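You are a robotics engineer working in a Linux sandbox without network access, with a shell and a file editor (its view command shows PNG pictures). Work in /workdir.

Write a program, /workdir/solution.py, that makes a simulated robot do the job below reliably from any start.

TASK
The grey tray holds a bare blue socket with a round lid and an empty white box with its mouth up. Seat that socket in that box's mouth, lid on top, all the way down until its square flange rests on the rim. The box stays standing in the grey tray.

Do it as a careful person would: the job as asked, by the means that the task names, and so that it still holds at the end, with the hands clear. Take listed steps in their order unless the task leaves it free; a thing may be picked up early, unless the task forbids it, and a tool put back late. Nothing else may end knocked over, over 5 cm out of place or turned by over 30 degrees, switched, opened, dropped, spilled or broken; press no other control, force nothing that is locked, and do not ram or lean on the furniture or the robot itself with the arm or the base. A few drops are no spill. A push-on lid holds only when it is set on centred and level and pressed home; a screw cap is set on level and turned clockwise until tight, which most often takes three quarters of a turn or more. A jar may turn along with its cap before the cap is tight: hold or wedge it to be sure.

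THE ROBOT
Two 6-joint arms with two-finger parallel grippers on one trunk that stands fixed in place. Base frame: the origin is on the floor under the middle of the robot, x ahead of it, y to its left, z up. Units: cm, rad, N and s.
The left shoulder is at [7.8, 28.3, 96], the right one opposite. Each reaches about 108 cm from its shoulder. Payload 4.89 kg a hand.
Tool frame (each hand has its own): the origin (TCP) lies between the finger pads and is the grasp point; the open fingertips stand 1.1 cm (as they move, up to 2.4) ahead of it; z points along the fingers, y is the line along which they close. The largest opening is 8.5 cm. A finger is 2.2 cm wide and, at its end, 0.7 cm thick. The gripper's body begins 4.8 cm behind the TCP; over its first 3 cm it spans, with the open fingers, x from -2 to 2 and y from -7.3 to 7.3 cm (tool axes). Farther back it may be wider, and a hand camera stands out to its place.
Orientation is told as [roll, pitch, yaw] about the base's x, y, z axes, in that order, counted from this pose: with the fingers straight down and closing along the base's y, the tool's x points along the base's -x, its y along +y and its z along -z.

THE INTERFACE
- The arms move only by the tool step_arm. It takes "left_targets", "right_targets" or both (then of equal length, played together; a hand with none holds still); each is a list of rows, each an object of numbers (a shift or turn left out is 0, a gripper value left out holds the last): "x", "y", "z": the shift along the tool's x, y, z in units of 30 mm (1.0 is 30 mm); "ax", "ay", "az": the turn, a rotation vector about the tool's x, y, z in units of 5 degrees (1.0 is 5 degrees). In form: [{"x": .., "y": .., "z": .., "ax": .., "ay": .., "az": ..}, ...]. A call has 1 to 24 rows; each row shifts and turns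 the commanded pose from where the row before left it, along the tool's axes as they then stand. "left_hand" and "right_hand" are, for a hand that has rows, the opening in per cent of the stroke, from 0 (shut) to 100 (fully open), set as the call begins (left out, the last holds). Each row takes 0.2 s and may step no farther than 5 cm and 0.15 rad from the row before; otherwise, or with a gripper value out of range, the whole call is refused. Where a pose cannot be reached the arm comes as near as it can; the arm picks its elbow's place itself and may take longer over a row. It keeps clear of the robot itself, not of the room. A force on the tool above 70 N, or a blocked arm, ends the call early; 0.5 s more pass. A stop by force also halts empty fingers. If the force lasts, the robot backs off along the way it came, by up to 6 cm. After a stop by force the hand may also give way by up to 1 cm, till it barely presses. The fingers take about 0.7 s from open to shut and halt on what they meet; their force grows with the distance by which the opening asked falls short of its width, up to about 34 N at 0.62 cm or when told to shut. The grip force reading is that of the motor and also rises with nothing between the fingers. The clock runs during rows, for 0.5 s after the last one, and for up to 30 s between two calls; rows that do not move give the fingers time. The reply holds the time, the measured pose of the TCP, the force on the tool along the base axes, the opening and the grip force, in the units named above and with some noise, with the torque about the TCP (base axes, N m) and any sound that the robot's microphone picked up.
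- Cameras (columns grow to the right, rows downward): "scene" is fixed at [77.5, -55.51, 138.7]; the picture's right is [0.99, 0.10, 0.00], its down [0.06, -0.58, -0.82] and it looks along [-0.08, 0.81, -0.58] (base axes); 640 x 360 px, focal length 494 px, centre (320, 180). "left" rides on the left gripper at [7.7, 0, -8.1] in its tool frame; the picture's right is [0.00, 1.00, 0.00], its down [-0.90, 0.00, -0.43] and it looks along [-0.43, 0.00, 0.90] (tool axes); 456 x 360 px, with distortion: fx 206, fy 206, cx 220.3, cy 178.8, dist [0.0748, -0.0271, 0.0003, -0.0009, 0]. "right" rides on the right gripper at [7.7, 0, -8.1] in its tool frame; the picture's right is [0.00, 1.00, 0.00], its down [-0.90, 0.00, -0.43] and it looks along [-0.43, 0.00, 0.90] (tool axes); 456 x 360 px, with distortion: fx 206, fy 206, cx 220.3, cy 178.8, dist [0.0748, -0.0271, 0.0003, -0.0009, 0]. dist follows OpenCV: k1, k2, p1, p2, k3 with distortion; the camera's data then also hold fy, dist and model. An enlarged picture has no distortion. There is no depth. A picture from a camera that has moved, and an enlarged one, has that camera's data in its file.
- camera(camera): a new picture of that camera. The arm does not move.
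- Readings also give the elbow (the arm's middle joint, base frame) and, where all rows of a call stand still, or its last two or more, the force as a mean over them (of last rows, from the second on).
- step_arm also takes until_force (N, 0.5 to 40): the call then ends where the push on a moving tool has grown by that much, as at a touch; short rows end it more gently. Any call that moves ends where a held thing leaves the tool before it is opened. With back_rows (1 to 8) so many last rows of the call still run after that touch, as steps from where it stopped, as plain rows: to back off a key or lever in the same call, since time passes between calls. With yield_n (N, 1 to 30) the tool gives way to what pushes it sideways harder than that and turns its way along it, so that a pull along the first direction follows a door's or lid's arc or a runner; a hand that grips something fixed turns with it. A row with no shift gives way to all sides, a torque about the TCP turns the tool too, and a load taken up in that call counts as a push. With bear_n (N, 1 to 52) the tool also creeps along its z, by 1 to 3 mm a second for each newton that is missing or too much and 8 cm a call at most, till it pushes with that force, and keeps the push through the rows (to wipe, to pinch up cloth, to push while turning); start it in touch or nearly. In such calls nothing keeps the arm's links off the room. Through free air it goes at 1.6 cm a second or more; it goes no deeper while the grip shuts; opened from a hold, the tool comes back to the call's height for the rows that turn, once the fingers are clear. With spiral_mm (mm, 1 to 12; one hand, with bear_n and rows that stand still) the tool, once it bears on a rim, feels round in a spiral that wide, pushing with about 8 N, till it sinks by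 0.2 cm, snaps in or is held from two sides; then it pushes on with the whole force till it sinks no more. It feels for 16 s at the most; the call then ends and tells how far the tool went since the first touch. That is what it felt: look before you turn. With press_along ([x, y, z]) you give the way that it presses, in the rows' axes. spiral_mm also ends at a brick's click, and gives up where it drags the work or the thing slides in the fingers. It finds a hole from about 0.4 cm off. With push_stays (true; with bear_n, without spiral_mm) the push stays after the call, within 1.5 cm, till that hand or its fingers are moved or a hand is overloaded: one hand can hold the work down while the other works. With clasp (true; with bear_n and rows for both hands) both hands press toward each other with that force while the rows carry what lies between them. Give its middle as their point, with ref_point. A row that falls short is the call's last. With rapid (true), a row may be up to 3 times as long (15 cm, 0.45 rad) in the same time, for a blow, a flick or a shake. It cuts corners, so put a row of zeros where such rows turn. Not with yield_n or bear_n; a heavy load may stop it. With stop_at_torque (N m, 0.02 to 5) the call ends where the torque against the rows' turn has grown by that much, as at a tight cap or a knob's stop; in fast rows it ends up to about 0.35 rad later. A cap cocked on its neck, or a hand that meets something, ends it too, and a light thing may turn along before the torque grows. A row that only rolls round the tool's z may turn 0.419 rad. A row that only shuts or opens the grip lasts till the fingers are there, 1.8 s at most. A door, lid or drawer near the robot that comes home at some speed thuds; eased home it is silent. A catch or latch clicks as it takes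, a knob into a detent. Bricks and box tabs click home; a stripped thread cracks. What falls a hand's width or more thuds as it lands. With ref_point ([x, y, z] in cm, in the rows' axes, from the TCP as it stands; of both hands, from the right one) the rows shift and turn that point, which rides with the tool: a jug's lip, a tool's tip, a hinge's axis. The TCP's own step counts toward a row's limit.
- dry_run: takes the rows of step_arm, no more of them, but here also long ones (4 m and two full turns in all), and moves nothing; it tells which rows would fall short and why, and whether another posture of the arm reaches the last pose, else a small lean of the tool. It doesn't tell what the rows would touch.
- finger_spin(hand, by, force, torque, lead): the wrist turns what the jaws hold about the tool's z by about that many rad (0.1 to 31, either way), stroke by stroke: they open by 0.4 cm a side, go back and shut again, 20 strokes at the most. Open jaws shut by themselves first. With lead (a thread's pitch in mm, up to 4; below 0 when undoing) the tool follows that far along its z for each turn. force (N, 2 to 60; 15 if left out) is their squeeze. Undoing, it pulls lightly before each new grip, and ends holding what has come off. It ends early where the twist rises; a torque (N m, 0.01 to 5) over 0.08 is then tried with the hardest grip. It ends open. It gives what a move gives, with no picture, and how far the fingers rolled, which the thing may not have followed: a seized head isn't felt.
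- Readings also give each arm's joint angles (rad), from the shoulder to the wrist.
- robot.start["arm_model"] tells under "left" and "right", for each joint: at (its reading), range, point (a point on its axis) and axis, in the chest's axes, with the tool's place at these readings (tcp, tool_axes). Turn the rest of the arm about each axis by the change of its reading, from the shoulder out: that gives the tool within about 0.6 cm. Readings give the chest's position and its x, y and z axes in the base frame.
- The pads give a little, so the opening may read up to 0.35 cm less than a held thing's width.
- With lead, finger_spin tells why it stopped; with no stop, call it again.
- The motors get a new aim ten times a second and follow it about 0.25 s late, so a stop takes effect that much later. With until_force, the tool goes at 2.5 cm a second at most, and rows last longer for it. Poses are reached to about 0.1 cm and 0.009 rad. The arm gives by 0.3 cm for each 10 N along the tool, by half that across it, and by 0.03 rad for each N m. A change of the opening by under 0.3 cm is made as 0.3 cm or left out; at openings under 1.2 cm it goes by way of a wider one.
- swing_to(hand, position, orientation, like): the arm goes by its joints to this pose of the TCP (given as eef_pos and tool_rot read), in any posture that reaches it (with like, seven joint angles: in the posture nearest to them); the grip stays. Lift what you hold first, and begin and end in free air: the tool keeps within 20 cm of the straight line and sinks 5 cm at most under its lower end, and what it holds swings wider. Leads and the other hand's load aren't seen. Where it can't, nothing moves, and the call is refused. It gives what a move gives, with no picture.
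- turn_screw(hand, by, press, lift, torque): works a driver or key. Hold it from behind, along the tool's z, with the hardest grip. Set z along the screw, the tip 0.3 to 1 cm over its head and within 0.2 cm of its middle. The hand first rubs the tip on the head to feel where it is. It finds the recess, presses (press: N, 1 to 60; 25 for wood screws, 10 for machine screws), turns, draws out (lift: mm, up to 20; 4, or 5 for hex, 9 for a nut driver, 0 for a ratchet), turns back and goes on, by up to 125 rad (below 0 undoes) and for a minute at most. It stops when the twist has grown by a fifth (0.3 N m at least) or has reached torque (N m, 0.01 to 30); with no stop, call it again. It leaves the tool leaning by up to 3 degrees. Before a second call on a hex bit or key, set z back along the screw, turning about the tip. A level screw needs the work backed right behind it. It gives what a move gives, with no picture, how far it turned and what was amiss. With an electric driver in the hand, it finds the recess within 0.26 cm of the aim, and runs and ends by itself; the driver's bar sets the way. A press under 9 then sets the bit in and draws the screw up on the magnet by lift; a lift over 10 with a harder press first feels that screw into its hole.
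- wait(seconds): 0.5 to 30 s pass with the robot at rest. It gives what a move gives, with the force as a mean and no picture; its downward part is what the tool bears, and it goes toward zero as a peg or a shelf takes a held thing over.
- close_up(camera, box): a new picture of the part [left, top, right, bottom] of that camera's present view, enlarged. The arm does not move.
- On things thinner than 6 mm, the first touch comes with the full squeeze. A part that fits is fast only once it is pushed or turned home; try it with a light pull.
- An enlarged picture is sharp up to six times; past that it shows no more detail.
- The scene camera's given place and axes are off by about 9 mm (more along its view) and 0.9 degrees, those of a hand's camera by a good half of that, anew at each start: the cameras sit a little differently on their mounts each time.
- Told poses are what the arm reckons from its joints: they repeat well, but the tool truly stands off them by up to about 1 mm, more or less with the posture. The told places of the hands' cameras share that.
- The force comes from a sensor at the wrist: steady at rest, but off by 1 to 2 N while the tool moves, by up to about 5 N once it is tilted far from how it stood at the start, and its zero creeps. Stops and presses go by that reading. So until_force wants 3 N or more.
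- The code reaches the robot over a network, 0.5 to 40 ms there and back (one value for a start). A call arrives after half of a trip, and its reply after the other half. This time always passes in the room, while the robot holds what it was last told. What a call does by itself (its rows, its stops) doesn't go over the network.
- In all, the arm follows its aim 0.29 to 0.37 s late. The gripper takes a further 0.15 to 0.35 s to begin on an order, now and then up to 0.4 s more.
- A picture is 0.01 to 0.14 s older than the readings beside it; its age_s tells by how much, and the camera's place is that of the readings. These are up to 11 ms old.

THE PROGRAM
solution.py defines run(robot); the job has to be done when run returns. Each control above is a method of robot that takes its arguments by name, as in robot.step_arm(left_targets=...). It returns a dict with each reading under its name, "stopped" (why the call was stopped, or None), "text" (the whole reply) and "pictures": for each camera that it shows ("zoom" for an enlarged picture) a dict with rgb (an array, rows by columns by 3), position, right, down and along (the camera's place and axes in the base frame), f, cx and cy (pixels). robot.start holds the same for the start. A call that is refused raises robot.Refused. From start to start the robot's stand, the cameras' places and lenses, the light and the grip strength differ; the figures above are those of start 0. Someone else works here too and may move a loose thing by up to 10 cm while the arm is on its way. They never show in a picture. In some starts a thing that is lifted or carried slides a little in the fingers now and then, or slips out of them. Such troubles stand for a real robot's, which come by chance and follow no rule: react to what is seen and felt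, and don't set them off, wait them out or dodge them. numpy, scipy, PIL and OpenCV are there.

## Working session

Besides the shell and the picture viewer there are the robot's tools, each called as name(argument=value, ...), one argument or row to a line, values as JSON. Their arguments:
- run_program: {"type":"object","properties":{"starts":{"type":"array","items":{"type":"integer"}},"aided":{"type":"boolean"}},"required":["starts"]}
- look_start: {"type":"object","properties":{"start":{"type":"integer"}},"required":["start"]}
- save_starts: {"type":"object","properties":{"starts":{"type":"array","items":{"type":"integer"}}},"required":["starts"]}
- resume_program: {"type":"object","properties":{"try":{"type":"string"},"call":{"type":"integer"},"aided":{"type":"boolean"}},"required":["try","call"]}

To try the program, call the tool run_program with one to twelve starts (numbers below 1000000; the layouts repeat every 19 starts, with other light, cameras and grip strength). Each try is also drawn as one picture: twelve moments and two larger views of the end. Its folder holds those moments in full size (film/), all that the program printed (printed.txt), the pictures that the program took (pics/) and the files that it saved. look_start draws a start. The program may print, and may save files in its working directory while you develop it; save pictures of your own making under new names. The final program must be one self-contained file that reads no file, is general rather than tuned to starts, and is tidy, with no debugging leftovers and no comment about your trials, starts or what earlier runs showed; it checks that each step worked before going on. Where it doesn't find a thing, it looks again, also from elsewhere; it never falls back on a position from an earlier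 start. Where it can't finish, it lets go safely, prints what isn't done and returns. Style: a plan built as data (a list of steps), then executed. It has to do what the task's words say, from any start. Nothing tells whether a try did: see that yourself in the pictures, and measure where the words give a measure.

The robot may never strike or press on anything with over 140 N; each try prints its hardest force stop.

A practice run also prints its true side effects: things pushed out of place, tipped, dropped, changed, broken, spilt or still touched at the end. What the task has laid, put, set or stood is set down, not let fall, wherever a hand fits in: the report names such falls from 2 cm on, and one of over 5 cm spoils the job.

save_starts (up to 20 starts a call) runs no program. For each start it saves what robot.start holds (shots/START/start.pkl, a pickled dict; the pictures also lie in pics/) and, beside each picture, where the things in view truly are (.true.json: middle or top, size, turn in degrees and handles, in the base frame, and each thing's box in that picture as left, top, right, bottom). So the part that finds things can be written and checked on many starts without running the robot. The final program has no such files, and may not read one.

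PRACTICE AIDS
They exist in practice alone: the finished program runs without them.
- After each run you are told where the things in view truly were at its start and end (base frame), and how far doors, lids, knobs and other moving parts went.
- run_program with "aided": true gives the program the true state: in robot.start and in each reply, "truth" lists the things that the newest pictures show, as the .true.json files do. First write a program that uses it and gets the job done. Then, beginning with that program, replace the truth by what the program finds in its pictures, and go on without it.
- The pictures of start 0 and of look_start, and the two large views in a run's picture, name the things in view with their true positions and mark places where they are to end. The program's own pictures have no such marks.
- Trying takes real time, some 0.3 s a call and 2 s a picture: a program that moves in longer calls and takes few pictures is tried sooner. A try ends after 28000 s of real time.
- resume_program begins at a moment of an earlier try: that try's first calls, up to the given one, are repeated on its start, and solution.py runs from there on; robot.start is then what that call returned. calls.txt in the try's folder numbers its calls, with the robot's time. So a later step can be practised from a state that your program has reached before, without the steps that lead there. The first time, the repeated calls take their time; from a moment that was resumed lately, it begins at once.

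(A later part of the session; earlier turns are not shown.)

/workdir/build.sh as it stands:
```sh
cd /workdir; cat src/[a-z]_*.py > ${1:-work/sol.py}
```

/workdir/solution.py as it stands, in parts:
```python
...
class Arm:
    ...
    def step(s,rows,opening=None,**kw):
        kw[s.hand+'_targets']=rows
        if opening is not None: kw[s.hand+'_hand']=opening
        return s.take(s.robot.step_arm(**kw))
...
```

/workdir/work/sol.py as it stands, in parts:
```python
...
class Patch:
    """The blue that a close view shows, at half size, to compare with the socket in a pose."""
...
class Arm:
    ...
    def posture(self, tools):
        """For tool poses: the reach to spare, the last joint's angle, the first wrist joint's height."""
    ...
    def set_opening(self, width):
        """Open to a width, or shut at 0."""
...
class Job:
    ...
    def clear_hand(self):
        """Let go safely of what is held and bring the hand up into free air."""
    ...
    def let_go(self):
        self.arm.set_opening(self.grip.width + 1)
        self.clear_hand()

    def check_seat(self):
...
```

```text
(93, -1.6) 0 right w 4.4 5.4 cost 0.3 [hd -5 tilt 48 camup 0.7 | spare 9.7 roll -2.81 h 92.6] [hd -5 tilt 48 camup 0.7 | spare 3.1 roll -2.71 h 94.7] 0.05
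(93, -1.6) 11 right w 4.4 5.4 cost 0.3 [hd 6 tilt 48 camup 0.7 | spare 11.2 roll -2.98 h 92.3] [hd -5 tilt 48 camup 0.7 | spare 3.1 roll -2.71 h 94.7] 0.03
(93, -1.6) -11 right w 4.4 5.4 cost 0.3 [hd -16 tilt 48 camup 0.7 | spare 7.8 roll -2.63 h 93.1] [hd -5 tilt 48 camup 0.7 | spare 3.1 roll -2.71 h 94.7] 0.03
(98, -11.6) 0 right w 4.4 5.4 cost 0.7 [hd -10 tilt 48 camup 0.7 | spare 9.0 roll -2.84 h 92.5] [hd -10 tilt 48 camup 0.7 | spare 3.6 roll -2.73 h 94.6] 0.03
(98, -11.6) 11 right w 4.4 5.4 cost 0.7 [hd 1 tilt 48 camup 0.7 | spare 10.4 roll -3.01 h 92.2] [hd -10 tilt 48 camup 0.7 | spare 3.6 roll -2.73 h 94.6] 0.03
(98, -11.6) -11 right w 4.4 5.4 cost 0.7 [hd -21 tilt 48 camup 0.7 | spare 7.1 roll -2.66 h 93.0] [hd -10 tilt 48 camup 0.7 | spare 3.6 roll -2.73 h 94.6] 0.03
(98, -6.6) 0 right w 4.4 5.4 cost 0.0 [hd 0 tilt 48 camup 0.7 | spare 8.3 roll -2.95 h 92.3] [hd 0 tilt 48 camup 0.7 | spare 2.6 roll -2.85 h 94.3] 0.04
(98, -6.6) 11 right w 4.4 5.4 cost 2.7 [hd 51 tilt 48 camup 0.7 | spare 7.9 roll 2.54 h 93.5] [hd 40 tilt 48 camup 0.7 | spare 4.6 roll 2.84 h 94.3] 0.04
(98, -6.6) -11 right w 4.4 5.4 cost 0.0 [hd -11 tilt 48 camup 0.7 | spare 6.7 roll -2.78 h 92.7] [hd 0 tilt 48 camup 0.7 | spare 2.6 roll -2.85 h 94.3] 0.03
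(98, -0.4) 0 right w 4.4 4.9 cost 3.3 [hd 40 tilt 56 camup 0.8 | spare 7.8 roll 2.84 h 88.9] [hd 40 tilt 56 camup 0.8 | spare 5.6 roll 2.88 h 90.6] 0.19
(98, -0.4) 11 right w 4.4 4.9 cost 2.7 [hd 51 tilt 48 camup 0.7 | spare 5.9 roll 2.61 h 93.2] [hd 40 tilt 48 camup 0.7 | spare 4.6 roll 2.84 h 94.3] 0.04
(98, -0.4) -11 right w 5.3 6.3 cost 6.0 [hd 79 tilt 56 camup -0.8 | spare 1.4 roll -1.10 h 93.0] [hd -0 tilt 56 camup -0.8 | spare 3.2 roll 0.25 h 90.5] 1.77
(98, -0.0) 0 None 1.73
(98, -0.0) 11 right w 4.4 4.9 cost 3.3 [hd 51 tilt 56 camup 0.8 | spare 6.5 roll 2.67 h 89.4] [hd 40 tilt 56 camup 0.8 | spare 5.6 roll 2.88 h 90.6] 0.11
(98, -0.0) -11 right w 5.3 6.3 cost 6.0 [hd 79 tilt 56 camup -0.8 | spare 1.3 roll -1.09 h 92.9] [hd -0 tilt 56 camup -0.8 | spare 3.2 roll 0.25 h 90.5] 1.78
(91.8, 5) 0 right w 4.4 5.4 cost 0.0 [hd 0 tilt 48 camup 0.7 | spare 8.0 roll -2.83 h 92.5] [hd 0 tilt 48 camup 0.7 | spare 2.6 roll -2.85 h 94.3] 0.03
(91.8, 5) 11 right w 4.4 5.4 cost 0.0 [hd 11 tilt 48 camup 0.7 | spare 9.4 roll -3.00 h 92.3] [hd 0 tilt 48 camup 0.7 | spare 2.6 roll -2.85 h 94.3] 0.03
(91.8, 5) -11 right w 4.4 5.4 cost 0.0 [hd -11 tilt 48 camup 0.7 | spare 6.1 roll -2.65 h 93.1] [hd 0 tilt 48 camup 0.7 | spare 2.6 roll -2.85 h 94.3] 0.03
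```

```bash
cd /workdir; python3 - <<'E'
s=open('src/h_job.py').read()
s=s.replace('''        self.arm.set_opening(self.grip.width + 1)
        self.clear_hand()
''','''        if self.arm.shut:
            self.arm.set_opening(self.grip.width + 1)
        self.clear_hand()
''')
open('src/h_job.py','w').write(s)
E
cat > work/debug.py <<'E'


# ======== development wrapper
import pickle, builtins, time, traceback
np.set_printoptions(precision=2, suppress=True, linewidth=200)
_T = open('trace.txt', 'w')
def _tr(*a): builtins.print(*a, file=_T, flush=True)
def print(*a): builtins.print(*a); _tr('!!', *a)
def _p(T):
    if T is None: return None
    return '%s yaw %.1f tilt %.1f' % (T[:3, 3], np.degrees(np.arctan2(T[1, 0], T[0, 0])), np.degrees(np.arccos(np.clip(T[2, 2], -1, 1))))
class _Proxy:
    def __init__(s, robot): s._r = robot; s.start = robot.start; s.Refused = robot.Refused; s.log = []
    def __getattr__(s, name):
        def call(**kw):
            try: r = getattr(s._r, name)(**kw)
            except s.Refused as e:
                _tr('   refused', name, e); s.log.append((name, kw, str(e))); raise
            s.log.append((name, kw, r))
            if 'time_s' in r:
                h = kw.get('hand') or ('left' if 'left_targets' in kw else 'right')
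                _tr('   %d' % len(s.log), name, h, len(kw.get(h + '_targets', [])), {k: v for k, v in kw.items() if k in (h + '_hand', 'until_force')}, 't', r['time_s'], r[h + '_eef_pos'], 'w', r[h + '_grip_width'], 'F', r[h + '_wrist_force'], r['stopped'] or '')
            else:
                t = [t for t in r.get('truth') or [] if t['name'] == 'lidded socket' and t['centre'][0] < 115 and t['centre'][1] < 25]
                _tr('   %d' % len(s.log), name, kw, [(x['centre'], x['yaw'] + 90, x['tilt']) for x in t] or '')
            return r
        return call
def _wrap(step):
    def action(job):
        t = time.process_time()
        try: step.action(job)
        finally:
            _tr('== %s (%.1fs)' % (step.goal, time.process_time() - t), 'S', _p(job.socket), 'B', _p(job.box))
            if step.goal == 'choose a grip' and job.transfer:
                tr = job.transfer; _tr('   transfer', tr.arm.side, tr.grip.width, tr.opening, 'cost %.1f' % tr.grip.cost, 'to', _p(tr.target), [np.array(tr.arm.posture(S @ tr.grip.tool)) for S in (tr.source, tr.target)], 'z', (tr.source @ tr.grip.tool)[:3, 2], (tr.target @ tr.grip.tool)[:3, 2])
    return step._replace(action=action)
PLAN = [_wrap(s) for s in PLAN]
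_fit = Patch.fit
_best = best_fit
def best_fit(fits):
    def spy():
        for pose, q in fits:
            _tr('      fit %.2f' % q, _p(pose)); yield pose, q
    return _best(spy())
_fo = fit_outline
def fit_outline(view, image, outline, *a):
    pose, share = _fo(view, image, outline, *a)
    if outline is not socket_outline: _tr('      outline %.2f' % share, _p(pose))
    return pose, share
_run = run
def run(robot):
    p = _Proxy(robot)
    try: _run(p)
    except Exception: _tr(traceback.format_exc()); raise
    finally: pickle.dump((robot.start, p.log), open('log.pkl', 'wb'))
E
cat > dev.sh <<'E'
cd /workdir; sh build.sh; cat work/sol.py $1 work/debug.py > solution.py
E
sh dev.sh; df -h /workdir | tail -1
```

```text
/dev/vda        252G  2.0G   80G   3% /
```

run_program(
  starts=[21,22,23],
)

```text
start 21: the program ran to its end; ended at 43 s after 33 calls; force stops 0; side effects: none; picture: runs/009_start21/film.png
truly, at the start (base frame, cm): lidded socket middle [98.1, -6.6, 80.1], turned -90.0 degrees; socket box mouth top [98.0, 5.4, 80.1], turned -90.0 degrees
truly, at the end (base frame, cm): lidded socket middle [98.1, 5.4, 81.9], turned -90.0 degrees; socket box mouth top [98.0, 5.4, 80.1], turned -90.0 degrees
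truly, parts that move: socket lid turns from 0 (shut) to 115 (open) degrees: -0 at the start, -0 to -0 on the way, -0 at the end; gasket carton front flap turns from -90 (shut) to 8 (open) degrees: 8 at the start, 8 to 8 on the way, 8 at the end; gasket carton right flap turns from -90 (shut) to 0 (open) degrees: 0 at the start, 0 to 0 on the way, 0 at the end; socket lid turns from 0 (shut) to 115 (open) degrees: -0 at the start, -0 to -0 on the way, -0 at the end; socket lid turns from 0 (shut) to 115 (open) degrees: -0 at the start, -0 to -0 on the way, -0 at the end; socket lid turns from 0 (shut) to 115 (open) degrees: -0 at the start, -0 to -0 on the way, -0 at the end; socket lid turns from 0 (shut) to 115 (open) degrees: -0 at the start, -0 to -0 on the way, -0 at the end; socket lid turns from 0 (shut) to 115 (open) degrees: -0 at the start, -0 to -0 on the way, -0 at the end
The socket is seated in the box.

start 22: the program ran to its end; ended at 42 s after 33 calls; force stops 0; side effects: none; picture: runs/009_start22/film.png
truly, at the start (base frame, cm): lidded socket middle [93.1, -1.6, 80.1], turned -90.0 degrees; socket box mouth top [93.0, 10.4, 80.1], turned -90.0 degrees; cable gland middle [86.1, 12.2, 79.2], turned 125.0 degrees; socket box middle [93.0, 10.4, 80.4], turned -90.0 degrees; cross-head screwdriver middle [102.0, 28.4, 79.2], turned -96.0 degrees; socket lid middle [105.1, 41.2, 80.5], turned to -0.0 degrees (shut 0.0, open 115.0); lidded socket middle [104.9, 42.9, 80.5], turned -105.0 degrees; gasket middle [104.9, 42.4, 80.5], turned -99.0 degrees; socket with one screw standing middle [105.0, 44.5, 80.5], turned -100.0 degrees; grey parts tray middle [90.0, 4.4, 78.7], turned -90.0 degrees; gland carton front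 flap middle [113.2, 37.6, 85.7], turned to 11.0 degrees (shut -90.0, open 11.0)
truly, at the end (base frame, cm): lidded socket middle [93.1, 10.4, 81.9], turned -90.0 degrees; socket box mouth top [93.0, 10.4, 80.1], turned -90.0 degrees; cable gland middle [86.1, 12.2, 79.2], turned 125.0 degrees; socket lid middle [92.9, 10.4, 83.6], turned to -0.0 degrees (shut 0.0, open 115.0); socket box middle [93.0, 10.4, 80.4], turned -90.0 degrees; cross-head screwdriver middle [102.0, 28.4, 79.2], turned -96.0 degrees; screw middle [86.5, 5.7, 78.5], turned 158.0 degrees; screw middle [85.5, 4.5, 78.5], turned -87.0 degrees; socket lid middle [105.1, 41.2, 80.5], turned to -0.0 degrees (shut 0.0, open 115.0); lidded socket middle [104.9, 42.9, 80.5], turned -105.0 degrees; gasket middle [104.9, 42.4, 80.5], turned -99.0 degrees; socket with one screw standing middle [105.0, 44.5, 80.5], turned -100.0 degrees; screw middle [87.5, 3.4, 78.5], turned -2.0 degrees; grey parts tray middle [90.0, 4.4, 78.7], turned -90.0 degrees; screw middle [85.3, 0.1, 78.5], turned 88.0 degrees
truly, parts that move: socket lid turns from 0 (shut) to 115 (open) degrees: -0 at the start, -0 to -0 on the way, -0 at the end; gland carton front flap turns from -90 (shut) to 11 (open) degrees: 11 at the start, 11 to 11 on the way, 11 at the end; gasket carton right flap turns from -90 (shut) to 0 (open) degrees: 0 at the start, 0 to 0 on the way, 0 at the end; gasket carton front flap turns from -90 (shut) to 8 (open) degrees: 8 at the start, 8 to 8 on the way, 8 at the end; socket lid turns from 0 (shut) to 115 (open) degrees: -0 at the start, -0 to -0 on the way, -0 at the end; socket lid turns from 0 (shut) to 115 (open) degrees: -0 at the start, -0 to -0 on the way, -0 at the end; socket lid turns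 from 0 (shut) to 115 (open) degrees: -0 at the start, -0 to -0 on the way, -0 at the end; socket lid turns from 0 (shut) to 115 (open) degrees: -0 at the start, -0 to -0 on the way, -0 at the end
The socket is seated in the box.

start 23: the program ran to its end; ended at 53 s after 44 calls; force stops 0; side effects: none; picture: runs/009_start23/film.png
truly, at the start (base frame, cm): lidded socket middle [98.1, -11.6, 80.1], turned -90.0 degrees; socket box mouth top [98.0, 0.4, 80.1], turned -90.0 degrees; cable gland middle [91.1, 2.2, 79.2], turned 125.0 degrees; socket lid middle [97.9, -11.6, 81.8], turned to -0.0 degrees (shut 0.0, open 115.0)
truly, at the end (base frame, cm): lidded socket middle [98.0, 0.4, 81.9], turned -90.0 degrees; socket box mouth top [98.0, 0.4, 80.1], turned -90.0 degrees; cable gland middle [91.1, 2.2, 79.2], turned 125.0 degrees; socket lid middle [97.8, 0.4, 83.6], turned to -0.0 degrees (shut 0.0, open 115.0)
truly, parts that move: socket lid turns from 0 (shut) to 115 (open) degrees: -0 at the start, -0 to -0 on the way, -0 at the end; gasket carton front flap turns from -90 (shut) to 8 (open) degrees: 8 at the start, 8 to 8 on the way, 8 at the end; gasket carton right flap turns from -90 (shut) to 0 (open) degrees: 0 at the start, 0 to 0 on the way, 0 at the end; socket lid turns from 0 (shut) to 115 (open) degrees: -0 at the start, -0 to -0 on the way, -0 at the end; socket lid turns from 0 (shut) to 115 (open) degrees: -0 at the start, -0 to -0 on the way, -0 at the end; socket lid turns from 0 (shut) to 115 (open) degrees: -0 at the start, -0 to -0 on the way, -0 at the end; socket lid turns from 0 (shut) to 115 (open) degrees: -0 at the start, -0 to -0 on the way, -0 at the end; gasket carton back flap turns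 from -90 (shut) to 0 (open) degrees: -1.6 at the start, -1.6 to -1.6 on the way, -1.6 at the end
reach for the socket: the socket is no longer where it was
The socket is seated in the box.
```

```bash
cd /workdir; cat runs/009_start23/trace.txt | cut -c1-200
```

```text
   1 camera {'camera': 'scene'} 
== find the tray (0.0s) S None B None
   2 swing_to right 0 {} t 4.0 [83.05, -3.48, 101.89] w 8.5 F [-1.8, 1.6, 0.0] 
   3 wait right 0 {} t 5.0 [83.04, -3.48, 101.89] w 8.5 F [-2.0, 1.6, -0.2] 
   4 close_up {'camera': 'right', 'box': [47, 87, 392, 360]} 
      outline 1.00 [ 83.39  -3.83 101.29] yaw -9.7 tilt 132.2
   5 camera {'camera': 'right'} 
   6 close_up {'camera': 'right', 'box': [210, 125, 293, 190]} 
      fit 0.97 [ 97.95 -11.57  80.53] yaw 0.3 tilt 0.7
== find the socket (1.1s) S [ 97.95 -11.57  80.53] yaw 0.3 tilt 0.7 B None
   7 close_up {'camera': 'right', 'box': [153, 142, 213, 189]} 
      outline 1.00 [97.88  0.47 82.43] yaw 0.0 tilt 0.0
== find the box (0.4s) S [ 97.95 -11.57  80.53] yaw 0.3 tilt 0.7 B [97.88  0.47 82.43] yaw 0.0 tilt 0.0
== choose a grip (0.3s) S [ 97.95 -11.57  80.53] yaw 0.3 tilt 0.7 B [97.88  0.47 82.43] yaw 0.0 tilt 0.0
   transfer right 4.4 5.4 cost 1.0 to [97.88  0.47 82.43] yaw 0.0 tilt 0.0 [array([ 8.39, -2.76, 92.37]), array([ 2.72, -2.65, 94.81])] z [ 0.72 -0.18 -0.66] [ 0.72 -0.19 -0.67]
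   8 swing_to right 0 {} t 7.9 [94.51, -10.71, 92.23] w 8.5 F [-2.2, 1.6, 0.3] 
   9 wait right 0 {} t 8.9 [94.5, -10.71, 92.21] w 8.5 F [-2.5, 2.2, 0.4] 
   10 step_arm right 4 {'right_hand': 63.529411764705884} t 10.9 [94.5, -10.71, 92.21] w 5.39 F [-1.9, 1.9, 0.1] 
   11 step_arm right 6 {} t 12.8 [94.58, -10.76, 85.58] w 5.39 F [-1.9, 2.0, 0.1] 
   12 close_up {'camera': 'right', 'box': [163, 155, 283, 250]} 
      fit 0.00 [ 97.95 -11.57  80.53] yaw 0.3 tilt 0.7
      fit 0.56 [102.94  -1.73  40.49] yaw 2.3 tilt 31.4
== reach for the socket (0.7s) S [ 97.95 -11.57  80.53] yaw 0.3 tilt 0.7 B [97.88  0.47 82.43] yaw 0.0 tilt 0.0
!! reach for the socket: the socket is no longer where it was
   13 step_arm right 7 {} t 15.6 [92.1, -10.12, 92.24] w 5.42 F [-2.1, 2.0, -0.4] 
   14 swing_to right 0 {} t 16.5 [88.58, -8.1, 92.56] w 5.39 F [-1.8, 1.8, 0.4] 
   15 wait right 0 {} t 17.6 [88.55, -8.16, 92.54] w 5.39 F [-1.3, 1.8, 0.5] 
   16 step_arm right 4 {'right_hand': 100.0} t 19.4 [88.55, -8.17, 92.55] w 8.5 F [-1.4, 1.6, 0.3] 
   17 camera {'camera': 'right'} 
   18 close_up {'camera': 'right', 'box': [125, 154, 245, 248]} 
      fit 0.97 [95.23 -5.93 80.66] yaw 3.4 tilt 1.7
== find the socket (0.5s) S [95.23 -5.93 80.66] yaw 3.4 tilt 1.7 B [97.88  0.47 82.43] yaw 0.0 tilt 0.0
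   19 close_up {'camera': 'right', 'box': [75, 159, 166, 230]} 
      outline 1.00 [97.92  0.47 82.43] yaw 0.0 tilt 0.0
== find the box (0.3s) S [95.23 -5.93 80.66] yaw 3.4 tilt 1.7 B [97.92  0.47 82.43] yaw 0.0 tilt 0.0
== choose a grip (0.0s) S [95.23 -5.93 80.66] yaw 3.4 tilt 1.7 B [97.92  0.47 82.43] yaw 0.0 tilt 0.0
   transfer right 4.4 4.9 cost 0.7 to [97.92  0.47 82.43] yaw 0.0 tilt 0.0 [array([ 9.36, -2.83, 93.25]), array([ 3.6 , -2.73, 94.53])] z [ 0.72 -0.08 -0.69] [ 0.73 -0.13 -0.67]
   20 swing_to right 0 {} t 21.4 [91.92, -5.58, 92.17] w 8.5 F [-2.2, 1.9, -0.2] 
   21 wait right 0 {} t 22.4 [91.92, -5.58, 92.21] w 8.5 F [-2.2, 1.7, 0.0] 
   22 step_arm right 4 {'right_hand': 57.64705882352942} t 24.5 [91.92, -5.57, 92.21] w 4.93 F [-2.3, 1.9, 0.1] 
   23 step_arm right 6 {} t 26.3 [91.98, -5.48, 85.85] w 4.93 F [-2.5, 2.0, 0.1] 
   24 close_up {'camera': 'right', 'box': [164, 155, 284, 250]} 
      fit 0.96 [95.24 -5.94 80.68] yaw 3.3 tilt 0.4
   25 step_arm right 3 {} t 27.7 [91.81, -5.57, 85.75] w 4.93 F [-1.9, 1.7, 0.2] 
   26 step_arm right 10 {'until_force': 8} t 30.4 [94.37, -5.83, 83.35] w 4.93 F [-2.5, 1.9, 0.1] 
== reach for the socket (0.1s) S [95.24 -5.94 80.68] yaw 3.3 tilt 0.4 B [97.92  0.47 82.43] yaw 0.0 tilt 0.0
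   27 step_arm right 4 {'right_hand': 0.0} t 32.2 [94.37, -5.83, 83.36] w 4.38 F [-2.4, 2.0, 0.4] 
== grip the socket (0.0s) S [95.24 -5.94 80.68] yaw 3.3 tilt 0.4 B [97.92  0.47 82.43] yaw 0.0 tilt 0.0
   28 close_up {'camera': 'right', 'box': [151, 172, 297, 287]} 
      fit 0.95 [95.26 -5.91 80.7 ] yaw 3.4 tilt 0.4
   29 step_arm right 6 {} t 34.2 [94.35, -5.87, 87.96] w 4.38 F [-2.1, 2.1, -0.5] 
   30 close_up {'camera': 'right', 'box': [150, 171, 297, 287]} 
      fit 0.94 [95.27 -5.98 85.3 ] yaw 3.4 tilt 0.1
== lift the socket (0.2s) S [95.27 -5.98 85.3 ] yaw 3.4 tilt 0.1 B [97.92  0.47 82.43] yaw 0.0 tilt 0.0
   31 close_up {'camera': 'right', 'box': [85, 165, 203, 258]} 
      outline 1.00 [97.95  0.47 82.44] yaw 0.0 tilt 0.0
== check the box (0.2s) S [95.27 -5.98 85.3 ] yaw 3.4 tilt 0.1 B [97.95  0.47 82.44] yaw 0.0 tilt 0.0
   32 step_arm right 7 {} t 36.5 [97.02, 0.62, 88.07] w 4.38 F [-2.1, 1.4, 0.0] 
   33 close_up {'camera': 'right', 'box': [151, 170, 297, 286]} 
      fit 0.94 [97.93  0.46 85.41] yaw 0.3 tilt 0.2
== carry the socket (0.1s) S [97.93  0.46 85.41] yaw 0.3 tilt 0.2 B [97.95  0.47 82.44] yaw 0.0 tilt 0.0
   34 step_arm right 12 {'until_force': 4} t 39.9 [97.02, 0.63, 85.16] w 4.38 F [-2.0, 2.0, 1.3] stopped in row 12 (right hand): the force on the tool changed by as much as was asked; the commanded po
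   35 close_up {'camera': 'right', 'box': [150, 170, 297, 286]} 
      fit 0.93 [97.92  0.45 82.48] yaw -0.2 tilt 0.0
== lower the socket (0.1s) S [97.92  0.45 82.48] yaw -0.2 tilt 0.0 B [97.95  0.47 82.44] yaw 0.0 tilt 0.0
   36 step_arm right 4 {'right_hand': 63.529411764705884} t 41.8 [97.01, 0.63, 85.16] w 5.35 F [-2.1, 1.9, 0.2] 
   37 step_arm right 7 {} t 43.9 [94.49, 1.09, 92.26] w 5.35 F [-2.2, 1.7, -0.6] 
== let go (0.0s) S [97.92  0.45 82.48] yaw -0.2 tilt 0.0 B [97.95  0.47 82.44] yaw 0.0 tilt 0.0
   38 swing_to right 0 {} t 45.0 [88.13, 2.2, 92.64] w 5.35 F [-1.5, 2.3, -0.2] 
   39 wait right 0 {} t 46.1 [88.14, 2.21, 92.64] w 5.35 F [-1.6, 2.3, 0.0] 
   40 step_arm right 4 {'right_hand': 100.0} t 47.9 [88.14, 2.21, 92.64] w 8.5 F [-1.7, 2.5, -0.1] 
   41 camera {'camera': 'right'} 
   42 close_up {'camera': 'right', 'box': [168, 117, 277, 204]} 
      fit 0.96 [97.89  0.47 82.46] yaw -0.2 tilt 0.2
== check the seat (0.6s) S [97.89  0.47 82.46] yaw -0.2 tilt 0.2 B [97.95  0.47 82.44] yaw 0.0 tilt 0.0
   43 swing_to right 0 {} t 52.3 [65.18, -31.2, 104.75] w 8.5 F [0.1, 0.8, 0.1] 
   44 wait right 0 {} t 53.3 [65.18, -31.18, 104.76] w 8.5 F [-0.2, 0.5, 0.3] 
== withdraw the hand (0.0s) S [97.89  0.47 82.46] yaw -0.2 tilt 0.2 B [97.95  0.47 82.44] yaw 0.0 tilt 0.0
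!! The socket is seated in the box.
```

View /workdir/runs/009_start23/film.png

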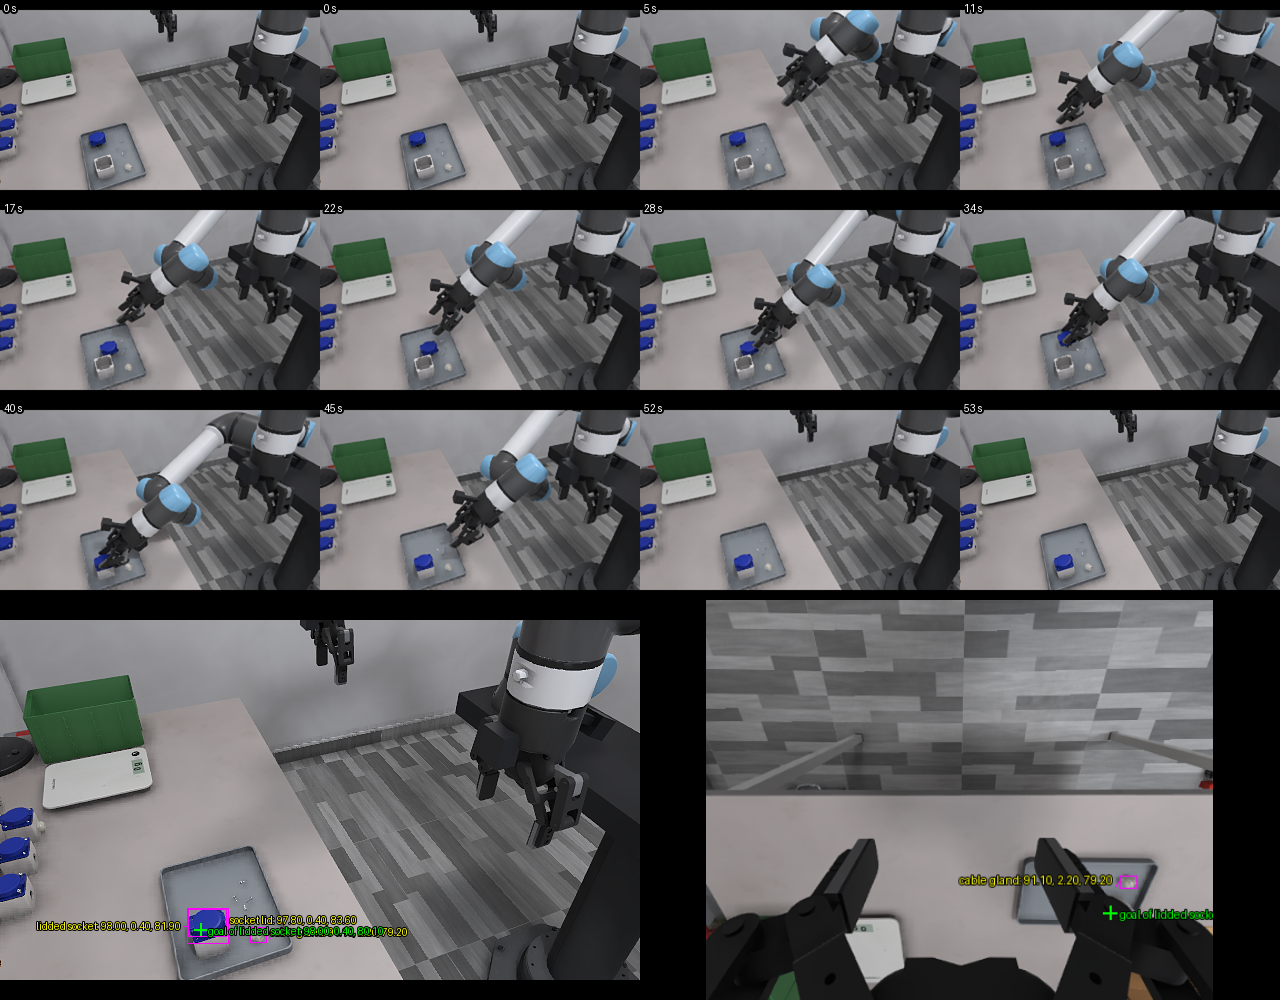

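run_program(
  starts=[24,25,26,27,28,29,30,31,32,33,34,35],
)

```text
start 24: the program ran to its end; ended at 43 s after 35 calls; force stops 0; side effects: none; picture: runs/010_start24/film.png
truly, at the start (base frame, cm): lidded socket middle [98.1, -6.6, 80.1], turned -90.0 degrees; socket box mouth top [98.0, 5.4, 80.1], turned -90.0 degrees; cable gland middle [91.1, 7.2, 79.2], turned 125.0 degrees
truly, at the end (base frame, cm): lidded socket middle [98.1, 5.3, 81.9], turned -90.0 degrees; socket box mouth top [98.0, 5.4, 80.1], turned -90.0 degrees; cable gland middle [91.1, 7.2, 79.2], turned 125.0 degrees
truly, parts that move: socket lid turns from 0 (shut) to 115 (open) degrees: -0 at the start, -0 to -0 on the way, -0 at the end; gasket carton front flap turns from -90 (shut) to 8 (open) degrees: 8 at the start, 8 to 8 on the way, 8 at the end; gasket carton right flap turns from -90 (shut) to 0 (open) degrees: 0 at the start, 0 to 0 on the way, 0 at the end; socket lid turns from 0 (shut) to 115 (open) degrees: -0 at the start, -0 to -0 on the way, -0 at the end; socket lid turns from 0 (shut) to 115 (open) degrees: -0 at the start, -0 to -0 on the way, -0 at the end; socket lid turns from 0 (shut) to 115 (open) degrees: -0 at the start, -0 to -0 on the way, -0 at the end; socket lid turns from 0 (shut) to 115 (open) degrees: -0 at the start, -0 to -0 on the way, -0 at the end; socket lid turns from 0 (shut) to 115 (open) degrees: -0 at the start, -0 to -0 on the way, -0 at the end
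The socket is seated in the box.

start 25: the program ran to its end; ended at 40 s after 32 calls; force stops 0; side effects: none; picture: runs/010_start25/film.png
truly, at the start (base frame, cm): lidded socket middle [98.1, -11.6, 80.1], turned -90.0 degrees; socket box mouth top [98.0, 0.4, 80.1], turned -90.0 degrees; cable gland middle [91.1, 2.2, 79.2], turned 125.0 degrees
truly, at the end (base frame, cm): lidded socket middle [98.1, 0.3, 81.9], turned -90.0 degrees; socket box mouth top [98.0, 0.4, 80.1], turned -90.0 degrees; cable gland middle [91.1, 2.2, 79.2], turned 125.0 degrees
truly, parts that move: socket lid turns from 0 (shut) to 115 (open) degrees: -0 at the start, -0 to -0 on the way, -0 at the end; gasket carton front flap turns from -90 (shut) to 8 (open) degrees: 8 at the start, 8 to 8 on the way, 8 at the end; gasket carton right flap turns from -90 (shut) to 0 (open) degrees: 0 at the start, 0 to 0 on the way, 0 at the end; socket box carton front flap turns from -90 (shut) to 58 (open) degrees: 58.5 at the start, 58.5 to 58.5 on the way, 58.5 at the end; gasket carton left flap turns from -90 (shut) to 0 (open) degrees: -15 at the start, -15 to -15 on the way, -15 at the end; gasket carton back flap turns from -90 (shut) to 0 (open) degrees: -1.6 at the start, -1.6 to -1.6 on the way, -1.6 at the end; socket lid turns from 0 (shut) to 115 (open) degrees: -0 at the start, -0 to -0 on the way, -0 at the end; socket lid turns from 0 (shut) to 115 (open) degrees: -0 at the start, -0 to -0 on the way, -0 at the end
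The socket is seated in the box.

start 26: the program ran to its end; ended at 56 s after 45 calls; force stops 0; side effects: none; picture: runs/010_start26/film.png
truly, at the start (base frame, cm): lidded socket middle [98.1, -6.6, 80.1], turned -90.0 degrees; socket box mouth top [98.0, 5.4, 80.1], turned -90.0 degrees
truly, at the end (base frame, cm): lidded socket middle [98.1, 5.4, 81.9], turned -90.0 degrees; socket box mouth top [98.0, 5.4, 80.1], turned -90.0 degrees
truly, parts that move: socket lid turns from 0 (shut) to 115 (open) degrees: -0 at the start, -0 to -0 on the way, -0 at the end; gasket carton front flap turns from -90 (shut) to 8 (open) degrees: 8 at the start, 8 to 8 on the way, 8 at the end; gasket carton right flap turns from -90 (shut) to 0 (open) degrees: 0 at the start, 0 to 0 on the way, 0 at the end; socket lid turns from 0 (shut) to 115 (open) degrees: -0 at the start, -0 to -0 on the way, -0 at the end; socket lid turns from 0 (shut) to 115 (open) degrees: -0 at the start, -0 to -0 on the way, -0 at the end; socket lid turns from 0 (shut) to 115 (open) degrees: -0 at the start, -0 to -0 on the way, -0 at the end; socket lid turns from 0 (shut) to 115 (open) degrees: -0 at the start, -0 to -0 on the way, -0 at the end; gasket carton back flap turns from -90 (shut) to 0 (open) degrees: -1.6 at the start, -1.6 to -1.6 on the way, -1.6 at the end
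reach for the socket: the socket is no longer where it was
The socket is seated in the box.

start 27: the program ran to its end; ended at 41 s after 32 calls; force stops 0; side effects: none; picture: runs/010_start27/film.png
truly, at the start (base frame, cm): lidded socket middle [98.1, -6.6, 80.1], turned -90.0 degrees; socket box mouth top [98.0, 5.4, 80.1], turned -90.0 degrees; cable gland middle [91.1, 7.2, 79.2], turned 125.0 degrees; socket box middle [98.0, 5.4, 80.4], turned -90.0 degrees
truly, at the end (base frame, cm): lidded socket middle [98.1, 5.4, 81.9], turned -90.0 degrees; socket box mouth top [98.0, 5.4, 80.1], turned -90.0 degrees; cable gland middle [91.1, 7.2, 79.2], turned 125.0 degrees; socket lid middle [97.9, 5.4, 83.6], turned to -0.0 degrees (shut 0.0, open 115.0); socket box middle [98.0, 5.4, 80.4], turned -90.0 degrees
truly, parts that move: socket lid turns from 0 (shut) to 115 (open) degrees: -0 at the start, -0 to -0 on the way, -0 at the end; gasket carton right flap turns from -90 (shut) to 0 (open) degrees: 0 at the start, 0 to 0 on the way, 0 at the end; gasket carton front flap turns from -90 (shut) to 8 (open) degrees: 8 at the start, 8 to 8 on the way, 8 at the end; socket lid turns from 0 (shut) to 115 (open) degrees: -0 at the start, -0 to -0 on the way, -0 at the end; socket lid turns from 0 (shut) to 115 (open) degrees: -0 at the start, -0 to -0 on the way, -0 at the end; socket lid turns from 0 (shut) to 115 (open) degrees: -0 at the start, -0 to -0 on the way, -0 at the end; socket lid turns from 0 (shut) to 115 (open) degrees: -0 at the start, -0 to -0 on the way, -0 at the end; socket lid turns from 0 (shut) to 115 (open) degrees: -0 at the start, -0 to -0 on the way, -0 at the end
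The socket is seated in the box.

start 28: the program ran to its end; ended at 41 s after 32 calls; force stops 0; side effects: none; picture: runs/010_start28/film.png
truly, at the start (base frame, cm): lidded socket middle [98.1, -6.6, 80.1], turned -90.0 degrees; socket box mouth top [98.0, 5.4, 80.1], turned -90.0 degrees; socket lid middle [97.9, -6.6, 81.8], turned to -0.0 degrees (shut 0.0, open 115.0)
truly, at the end (base frame, cm): lidded socket middle [98.1, 5.4, 81.9], turned -90.0 degrees; socket box mouth top [98.0, 5.4, 80.1], turned -90.0 degrees
truly, parts that move: socket lid turns from 0 (shut) to 115 (open) degrees: -0 at the start, -0 to -0 on the way, -0 at the end; gasket carton front flap turns from -90 (shut) to 8 (open) degrees: 8 at the start, 8 to 8 on the way, 8 at the end; gasket carton right flap turns from -90 (shut) to 0 (open) degrees: 0 at the start, 0 to 0 on the way, 0 at the end; socket lid turns from 0 (shut) to 115 (open) degrees: -0 at the start, -0 to -0 on the way, -0 at the end; socket lid turns from 0 (shut) to 115 (open) degrees: -0 at the start, -0 to -0 on the way, -0 at the end; socket lid turns from 0 (shut) to 115 (open) degrees: -0 at the start, -0 to -0 on the way, -0 at the end; socket lid turns from 0 (shut) to 115 (open) degrees: -0 at the start, -0 to -0 on the way, -0 at the end; socket lid turns from 0 (shut) to 115 (open) degrees: -0 at the start, -0 to -0 on the way, -0 at the end
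The socket is seated in the box.

start 29: the program ran to its end; ended at 60 s after 49 calls; force stops 0; side effects: none; picture: runs/010_start29/film.png
truly, at the start (base frame, cm): lidded socket middle [98.1, -6.6, 80.1], turned -90.0 degrees; socket box mouth top [98.0, 5.4, 80.1], turned -90.0 degrees
truly, at the end (base frame, cm): lidded socket middle [98.1, 5.4, 81.9], turned -90.0 degrees; socket box mouth top [98.0, 5.4, 80.1], turned -90.0 degrees
truly, parts that move: socket lid turns from 0 (shut) to 115 (open) degrees: -0 at the start, -0 to -0 on the way, -0 at the end; gasket carton front flap turns from -90 (shut) to 8 (open) degrees: 8 at the start, 8 to 8 on the way, 8 at the end; gasket carton right flap turns from -90 (shut) to 0 (open) degrees: 0 at the start, 0 to 0 on the way, 0 at the end; socket lid turns from 0 (shut) to 115 (open) degrees: -0 at the start, -0 to -0 on the way, -0 at the end; socket lid turns from 0 (shut) to 115 (open) degrees: -0 at the start, -0 to -0 on the way, -0 at the end; socket lid turns from 0 (shut) to 115 (open) degrees: -0 at the start, -0 to -0 on the way, -0 at the end; socket lid turns from 0 (shut) to 115 (open) degrees: -0 at the start, -0 to -0 on the way, -0 at the end; gasket carton back flap turns from -90 (shut) to 0 (open) degrees: -1.6 at the start, -1.6 to -1.6 on the way, -1.6 at the end
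reach for the socket: the socket is no longer where it was
The socket is seated in the box.

start 30: the program ran to its end; ended at 55 s after 44 calls; force stops 0; side effects: none; picture: runs/010_start30/film.png
truly, at the start (base frame, cm): lidded socket middle [98.1, -6.6, 80.1], turned -90.0 degrees; socket box mouth top [98.0, 5.4, 80.1], turned -90.0 degrees
truly, at the end (base frame, cm): lidded socket middle [98.0, 5.4, 81.9], turned -90.0 degrees; socket box mouth top [98.0, 5.4, 80.1], turned -90.0 degrees
truly, parts that move: socket lid turns from 0 (shut) to 115 (open) degrees: -0 at the start, -0 to -0 on the way, -0 at the end; gasket carton front flap turns from -90 (shut) to 8 (open) degrees: 8 at the start, 8 to 8 on the way, 8 at the end; gasket carton right flap turns from -90 (shut) to 0 (open) degrees: 0 at the start, 0 to 0 on the way, 0 at the end; socket lid turns from 0 (shut) to 115 (open) degrees: -0 at the start, -0 to -0 on the way, -0 at the end; socket lid turns from 0 (shut) to 115 (open) degrees: -0 at the start, -0 to -0 on the way, -0 at the end; socket lid turns from 0 (shut) to 115 (open) degrees: -0 at the start, -0 to -0 on the way, -0 at the end; socket lid turns from 0 (shut) to 115 (open) degrees: -0 at the start, -0 to -0 on the way, -0 at the end; gasket carton back flap turns from -90 (shut) to 0 (open) degrees: -1.6 at the start, -1.6 to -1.6 on the way, -1.6 at the end
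reach for the socket: the socket is no longer where it was
The socket is seated in the box.

start 31: the program ran to its end; ended at 42 s after 33 calls; force stops 0; side effects: none; picture: runs/010_start31/film.png
truly, at the start (base frame, cm): lidded socket middle [98.1, -6.6, 80.1], turned -90.0 degrees; socket box mouth top [98.0, 5.4, 80.1], turned -90.0 degrees; cable gland middle [91.1, 7.2, 79.2], turned 125.0 degrees
truly, at the end (base frame, cm): lidded socket middle [98.0, 5.4, 81.9], turned -90.0 degrees; socket box mouth top [98.0, 5.4, 80.1], turned -90.0 degrees; cable gland middle [91.1, 7.2, 79.2], turned 125.0 degrees
truly, parts that move: socket lid turns from 0 (shut) to 115 (open) degrees: -0 at the start, -0 to -0 on the way, -0 at the end; gasket carton front flap turns from -90 (shut) to 8 (open) degrees: 8 at the start, 8 to 8 on the way, 8 at the end; gasket carton right flap turns from -90 (shut) to 0 (open) degrees: 0 at the start, 0 to 0 on the way, 0 at the end; socket lid turns from 0 (shut) to 115 (open) degrees: -0 at the start, -0 to -0 on the way, -0 at the end; socket lid turns from 0 (shut) to 115 (open) degrees: -0 at the start, -0 to -0 on the way, -0 at the end; socket lid turns from 0 (shut) to 115 (open) degrees: -0 at the start, -0 to -0 on the way, -0 at the end; socket lid turns from 0 (shut) to 115 (open) degrees: -0 at the start, -0 to -0 on the way, -0 at the end; socket lid turns from 0 (shut) to 115 (open) degrees: -0 at the start, -0 to -0 on the way, -0 at the end
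The socket is seated in the box.

start 32: the program ran to its end; ended at 41 s after 32 calls; force stops 0; side effects: none; picture: runs/010_start32/film.png
truly, at the start (base frame, cm): lidded socket middle [98.1, -6.6, 80.1], turned -90.0 degrees; socket box mouth top [98.0, 5.4, 80.1], turned -90.0 degrees; cable gland middle [91.1, 7.2, 79.2], turned 125.0 degrees
truly, at the end (base frame, cm): lidded socket middle [98.1, 5.4, 81.9], turned -90.0 degrees; socket box mouth top [98.0, 5.4, 80.1], turned -90.0 degrees; cable gland middle [91.1, 7.2, 79.2], turned 125.0 degrees
truly, parts that move: socket lid turns from 0 (shut) to 115 (open) degrees: -0 at the start, -0 to -0 on the way, -0 at the end; gasket carton front flap turns from -90 (shut) to 8 (open) degrees: 8 at the start, 8 to 8 on the way, 8 at the end; gasket carton right flap turns from -90 (shut) to 0 (open) degrees: 0 at the start, 0 to 0 on the way, 0 at the end; socket lid turns from 0 (shut) to 115 (open) degrees: -0 at the start, -0 to -0 on the way, -0 at the end; socket lid turns from 0 (shut) to 115 (open) degrees: -0 at the start, -0 to -0 on the way, -0 at the end; socket lid turns from 0 (shut) to 115 (open) degrees: -0 at the start, -0 to -0 on the way, -0 at the end; socket lid turns from 0 (shut) to 115 (open) degrees: -0 at the start, -0 to -0 on the way, -0 at the end; socket lid turns from 0 (shut) to 115 (open) degrees: -0 at the start, -0 to -0 on the way, -0 at the end
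The socket is seated in the box.

start 33: the program ran to its end; ended at 42 s after 33 calls; force stops 0; side effects: none; picture: runs/010_start33/film.png
truly, at the start (base frame, cm): lidded socket middle [98.1, -6.6, 80.1], turned -90.0 degrees; socket box mouth top [98.0, 5.4, 80.1], turned -90.0 degrees; cable gland middle [91.1, 7.2, 79.2], turned 125.0 degrees
truly, at the end (base frame, cm): lidded socket middle [98.2, 5.3, 81.9], turned -90.0 degrees; socket box mouth top [98.0, 5.4, 80.1], turned -90.0 degrees; cable gland middle [91.1, 7.2, 79.2], turned 125.0 degrees
truly, parts that move: socket lid turns from 0 (shut) to 115 (open) degrees: -0 at the start, -0 to -0 on the way, -0 at the end; gasket carton front flap turns from -90 (shut) to 8 (open) degrees: 8 at the start, 8 to 8 on the way, 8 at the end; gasket carton right flap turns from -90 (shut) to 0 (open) degrees: 0 at the start, 0 to 0 on the way, 0 at the end; socket lid turns from 0 (shut) to 115 (open) degrees: -0 at the start, -0 to -0 on the way, -0 at the end; socket lid turns from 0 (shut) to 115 (open) degrees: -0 at the start, -0 to -0 on the way, -0 at the end; socket lid turns from 0 (shut) to 115 (open) degrees: -0 at the start, -0 to -0 on the way, -0 at the end; socket lid turns from 0 (shut) to 115 (open) degrees: -0 at the start, -0 to -0 on the way, -0 at the end; socket lid turns from 0 (shut) to 115 (open) degrees: -0 at the start, -0 to -0 on the way, -0 at the end
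The socket is seated in the box.

start 34: the program ran to its end; ended at 65 s after 44 calls; force stops 0; side effects: none; picture: runs/010_start34/film.png
truly, at the start (base frame, cm): lidded socket middle [98.1, -6.6, 80.1], turned -90.0 degrees; socket box mouth top [98.0, 5.4, 80.1], turned -90.0 degrees; cable gland middle [91.1, 7.2, 79.2], turned 125.0 degrees
truly, at the end (base frame, cm): lidded socket middle [98.1, 5.4, 81.9], turned -90.0 degrees; socket box mouth top [98.0, 5.4, 80.1], turned -90.0 degrees; cable gland middle [91.1, 7.2, 79.2], turned 125.0 degrees; socket lid middle [97.9, 5.4, 83.6], turned to -0.0 degrees (shut 0.0, open 115.0)
truly, parts that move: socket lid turns from 0 (shut) to 115 (open) degrees: -0 at the start, -0 to -0 on the way, -0 at the end; gasket carton right flap turns from -90 (shut) to 0 (open) degrees: 0 at the start, 0 to 0 on the way, 0 at the end; socket lid turns from 0 (shut) to 115 (open) degrees: -0 at the start, -0 to -0 on the way, -0 at the end; gasket carton front flap turns from -90 (shut) to 8 (open) degrees: 8 at the start, 8 to 8 on the way, 8 at the end; socket lid turns from 0 (shut) to 115 (open) degrees: -0 at the start, -0 to -0 on the way, -0 at the end; socket lid turns from 0 (shut) to 115 (open) degrees: -0 at the start, -0 to -0 on the way, -0 at the end; gasket carton back flap turns from -90 (shut) to 0 (open) degrees: -1.6 at the start, -1.6 to -1.6 on the way, -1.6 at the end; socket box carton front flap turns from -90 (shut) to 58 (open) degrees: 58.5 at the start, 58.5 to 58.5 on the way, 58.5 at the end
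reach for the socket: the socket is no longer where it was
The socket is seated in the box.

start 35: the program ran to its end; ended at 66 s after 44 calls; force stops 0; side effects: none; picture: runs/010_start35/film.png
truly, at the start (base frame, cm): lidded socket middle [98.1, -6.6, 80.1], turned -90.0 degrees; socket box mouth top [98.0, 5.4, 80.1], turned -90.0 degrees; cable gland middle [91.1, 7.2, 79.2], turned 125.0 degrees; socket box middle [98.0, 5.4, 80.4], turned -90.0 degrees
truly, at the end (base frame, cm): lidded socket middle [98.1, 5.3, 81.9], turned -90.0 degrees; socket box mouth top [98.0, 5.4, 80.1], turned -90.0 degrees; cable gland middle [91.1, 7.2, 79.2], turned 125.0 degrees; socket lid middle [97.9, 5.3, 83.6], turned to -0.0 degrees (shut 0.0, open 115.0); socket box middle [98.0, 5.4, 80.4], turned -90.0 degrees
truly, parts that move: socket lid turns from 0 (shut) to 115 (open) degrees: -0 at the start, -0 to -0 on the way, -0 at the end; gasket carton front flap turns from -90 (shut) to 8 (open) degrees: 8 at the start, 8 to 8 on the way, 8 at the end; gasket carton right flap turns from -90 (shut) to 0 (open) degrees: 0 at the start, 0 to 0 on the way, 0 at the end; socket lid turns from 0 (shut) to 115 (open) degrees: -0 at the start, -0 to -0 on the way, -0 at the end; socket lid turns from 0 (shut) to 115 (open) degrees: -0 at the start, -0 to -0 on the way, -0 at the end; socket lid turns from 0 (shut) to 115 (open) degrees: -0 at the start, -0 to -0 on the way, -0 at the end; socket lid turns from 0 (shut) to 115 (open) degrees: -0 at the start, -0 to -0 on the way, -0 at the end
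reach for the socket: the socket is no longer where it was
The socket is seated in the box.
```

```bash
cd /workdir; ls runs/009_start23 runs/009_start23/pics | head -40
```

```text
runs/009_start23:
calls.txt
film
film.png
log.pkl
pics
printed.txt
solution.py
trace.txt

runs/009_start23/pics:
000_left.json
000_left.png
000_right.json
000_right.png
000_scene.json
000_scene.png
001_scene.json
001_scene.png
004_zoom.json
004_zoom.png
005_right.json
005_right.png
007_zoom.json
007_zoom.png
008_zoom.json
008_zoom.png
014_zoom.json
014_zoom.png
020_right.json
020_right.png
021_zoom.json
021_zoom.png
022_zoom.json
022_zoom.png
028_zoom.json
028_zoom.png
033_zoom.json
033_zoom.png
036_zoom.json
```

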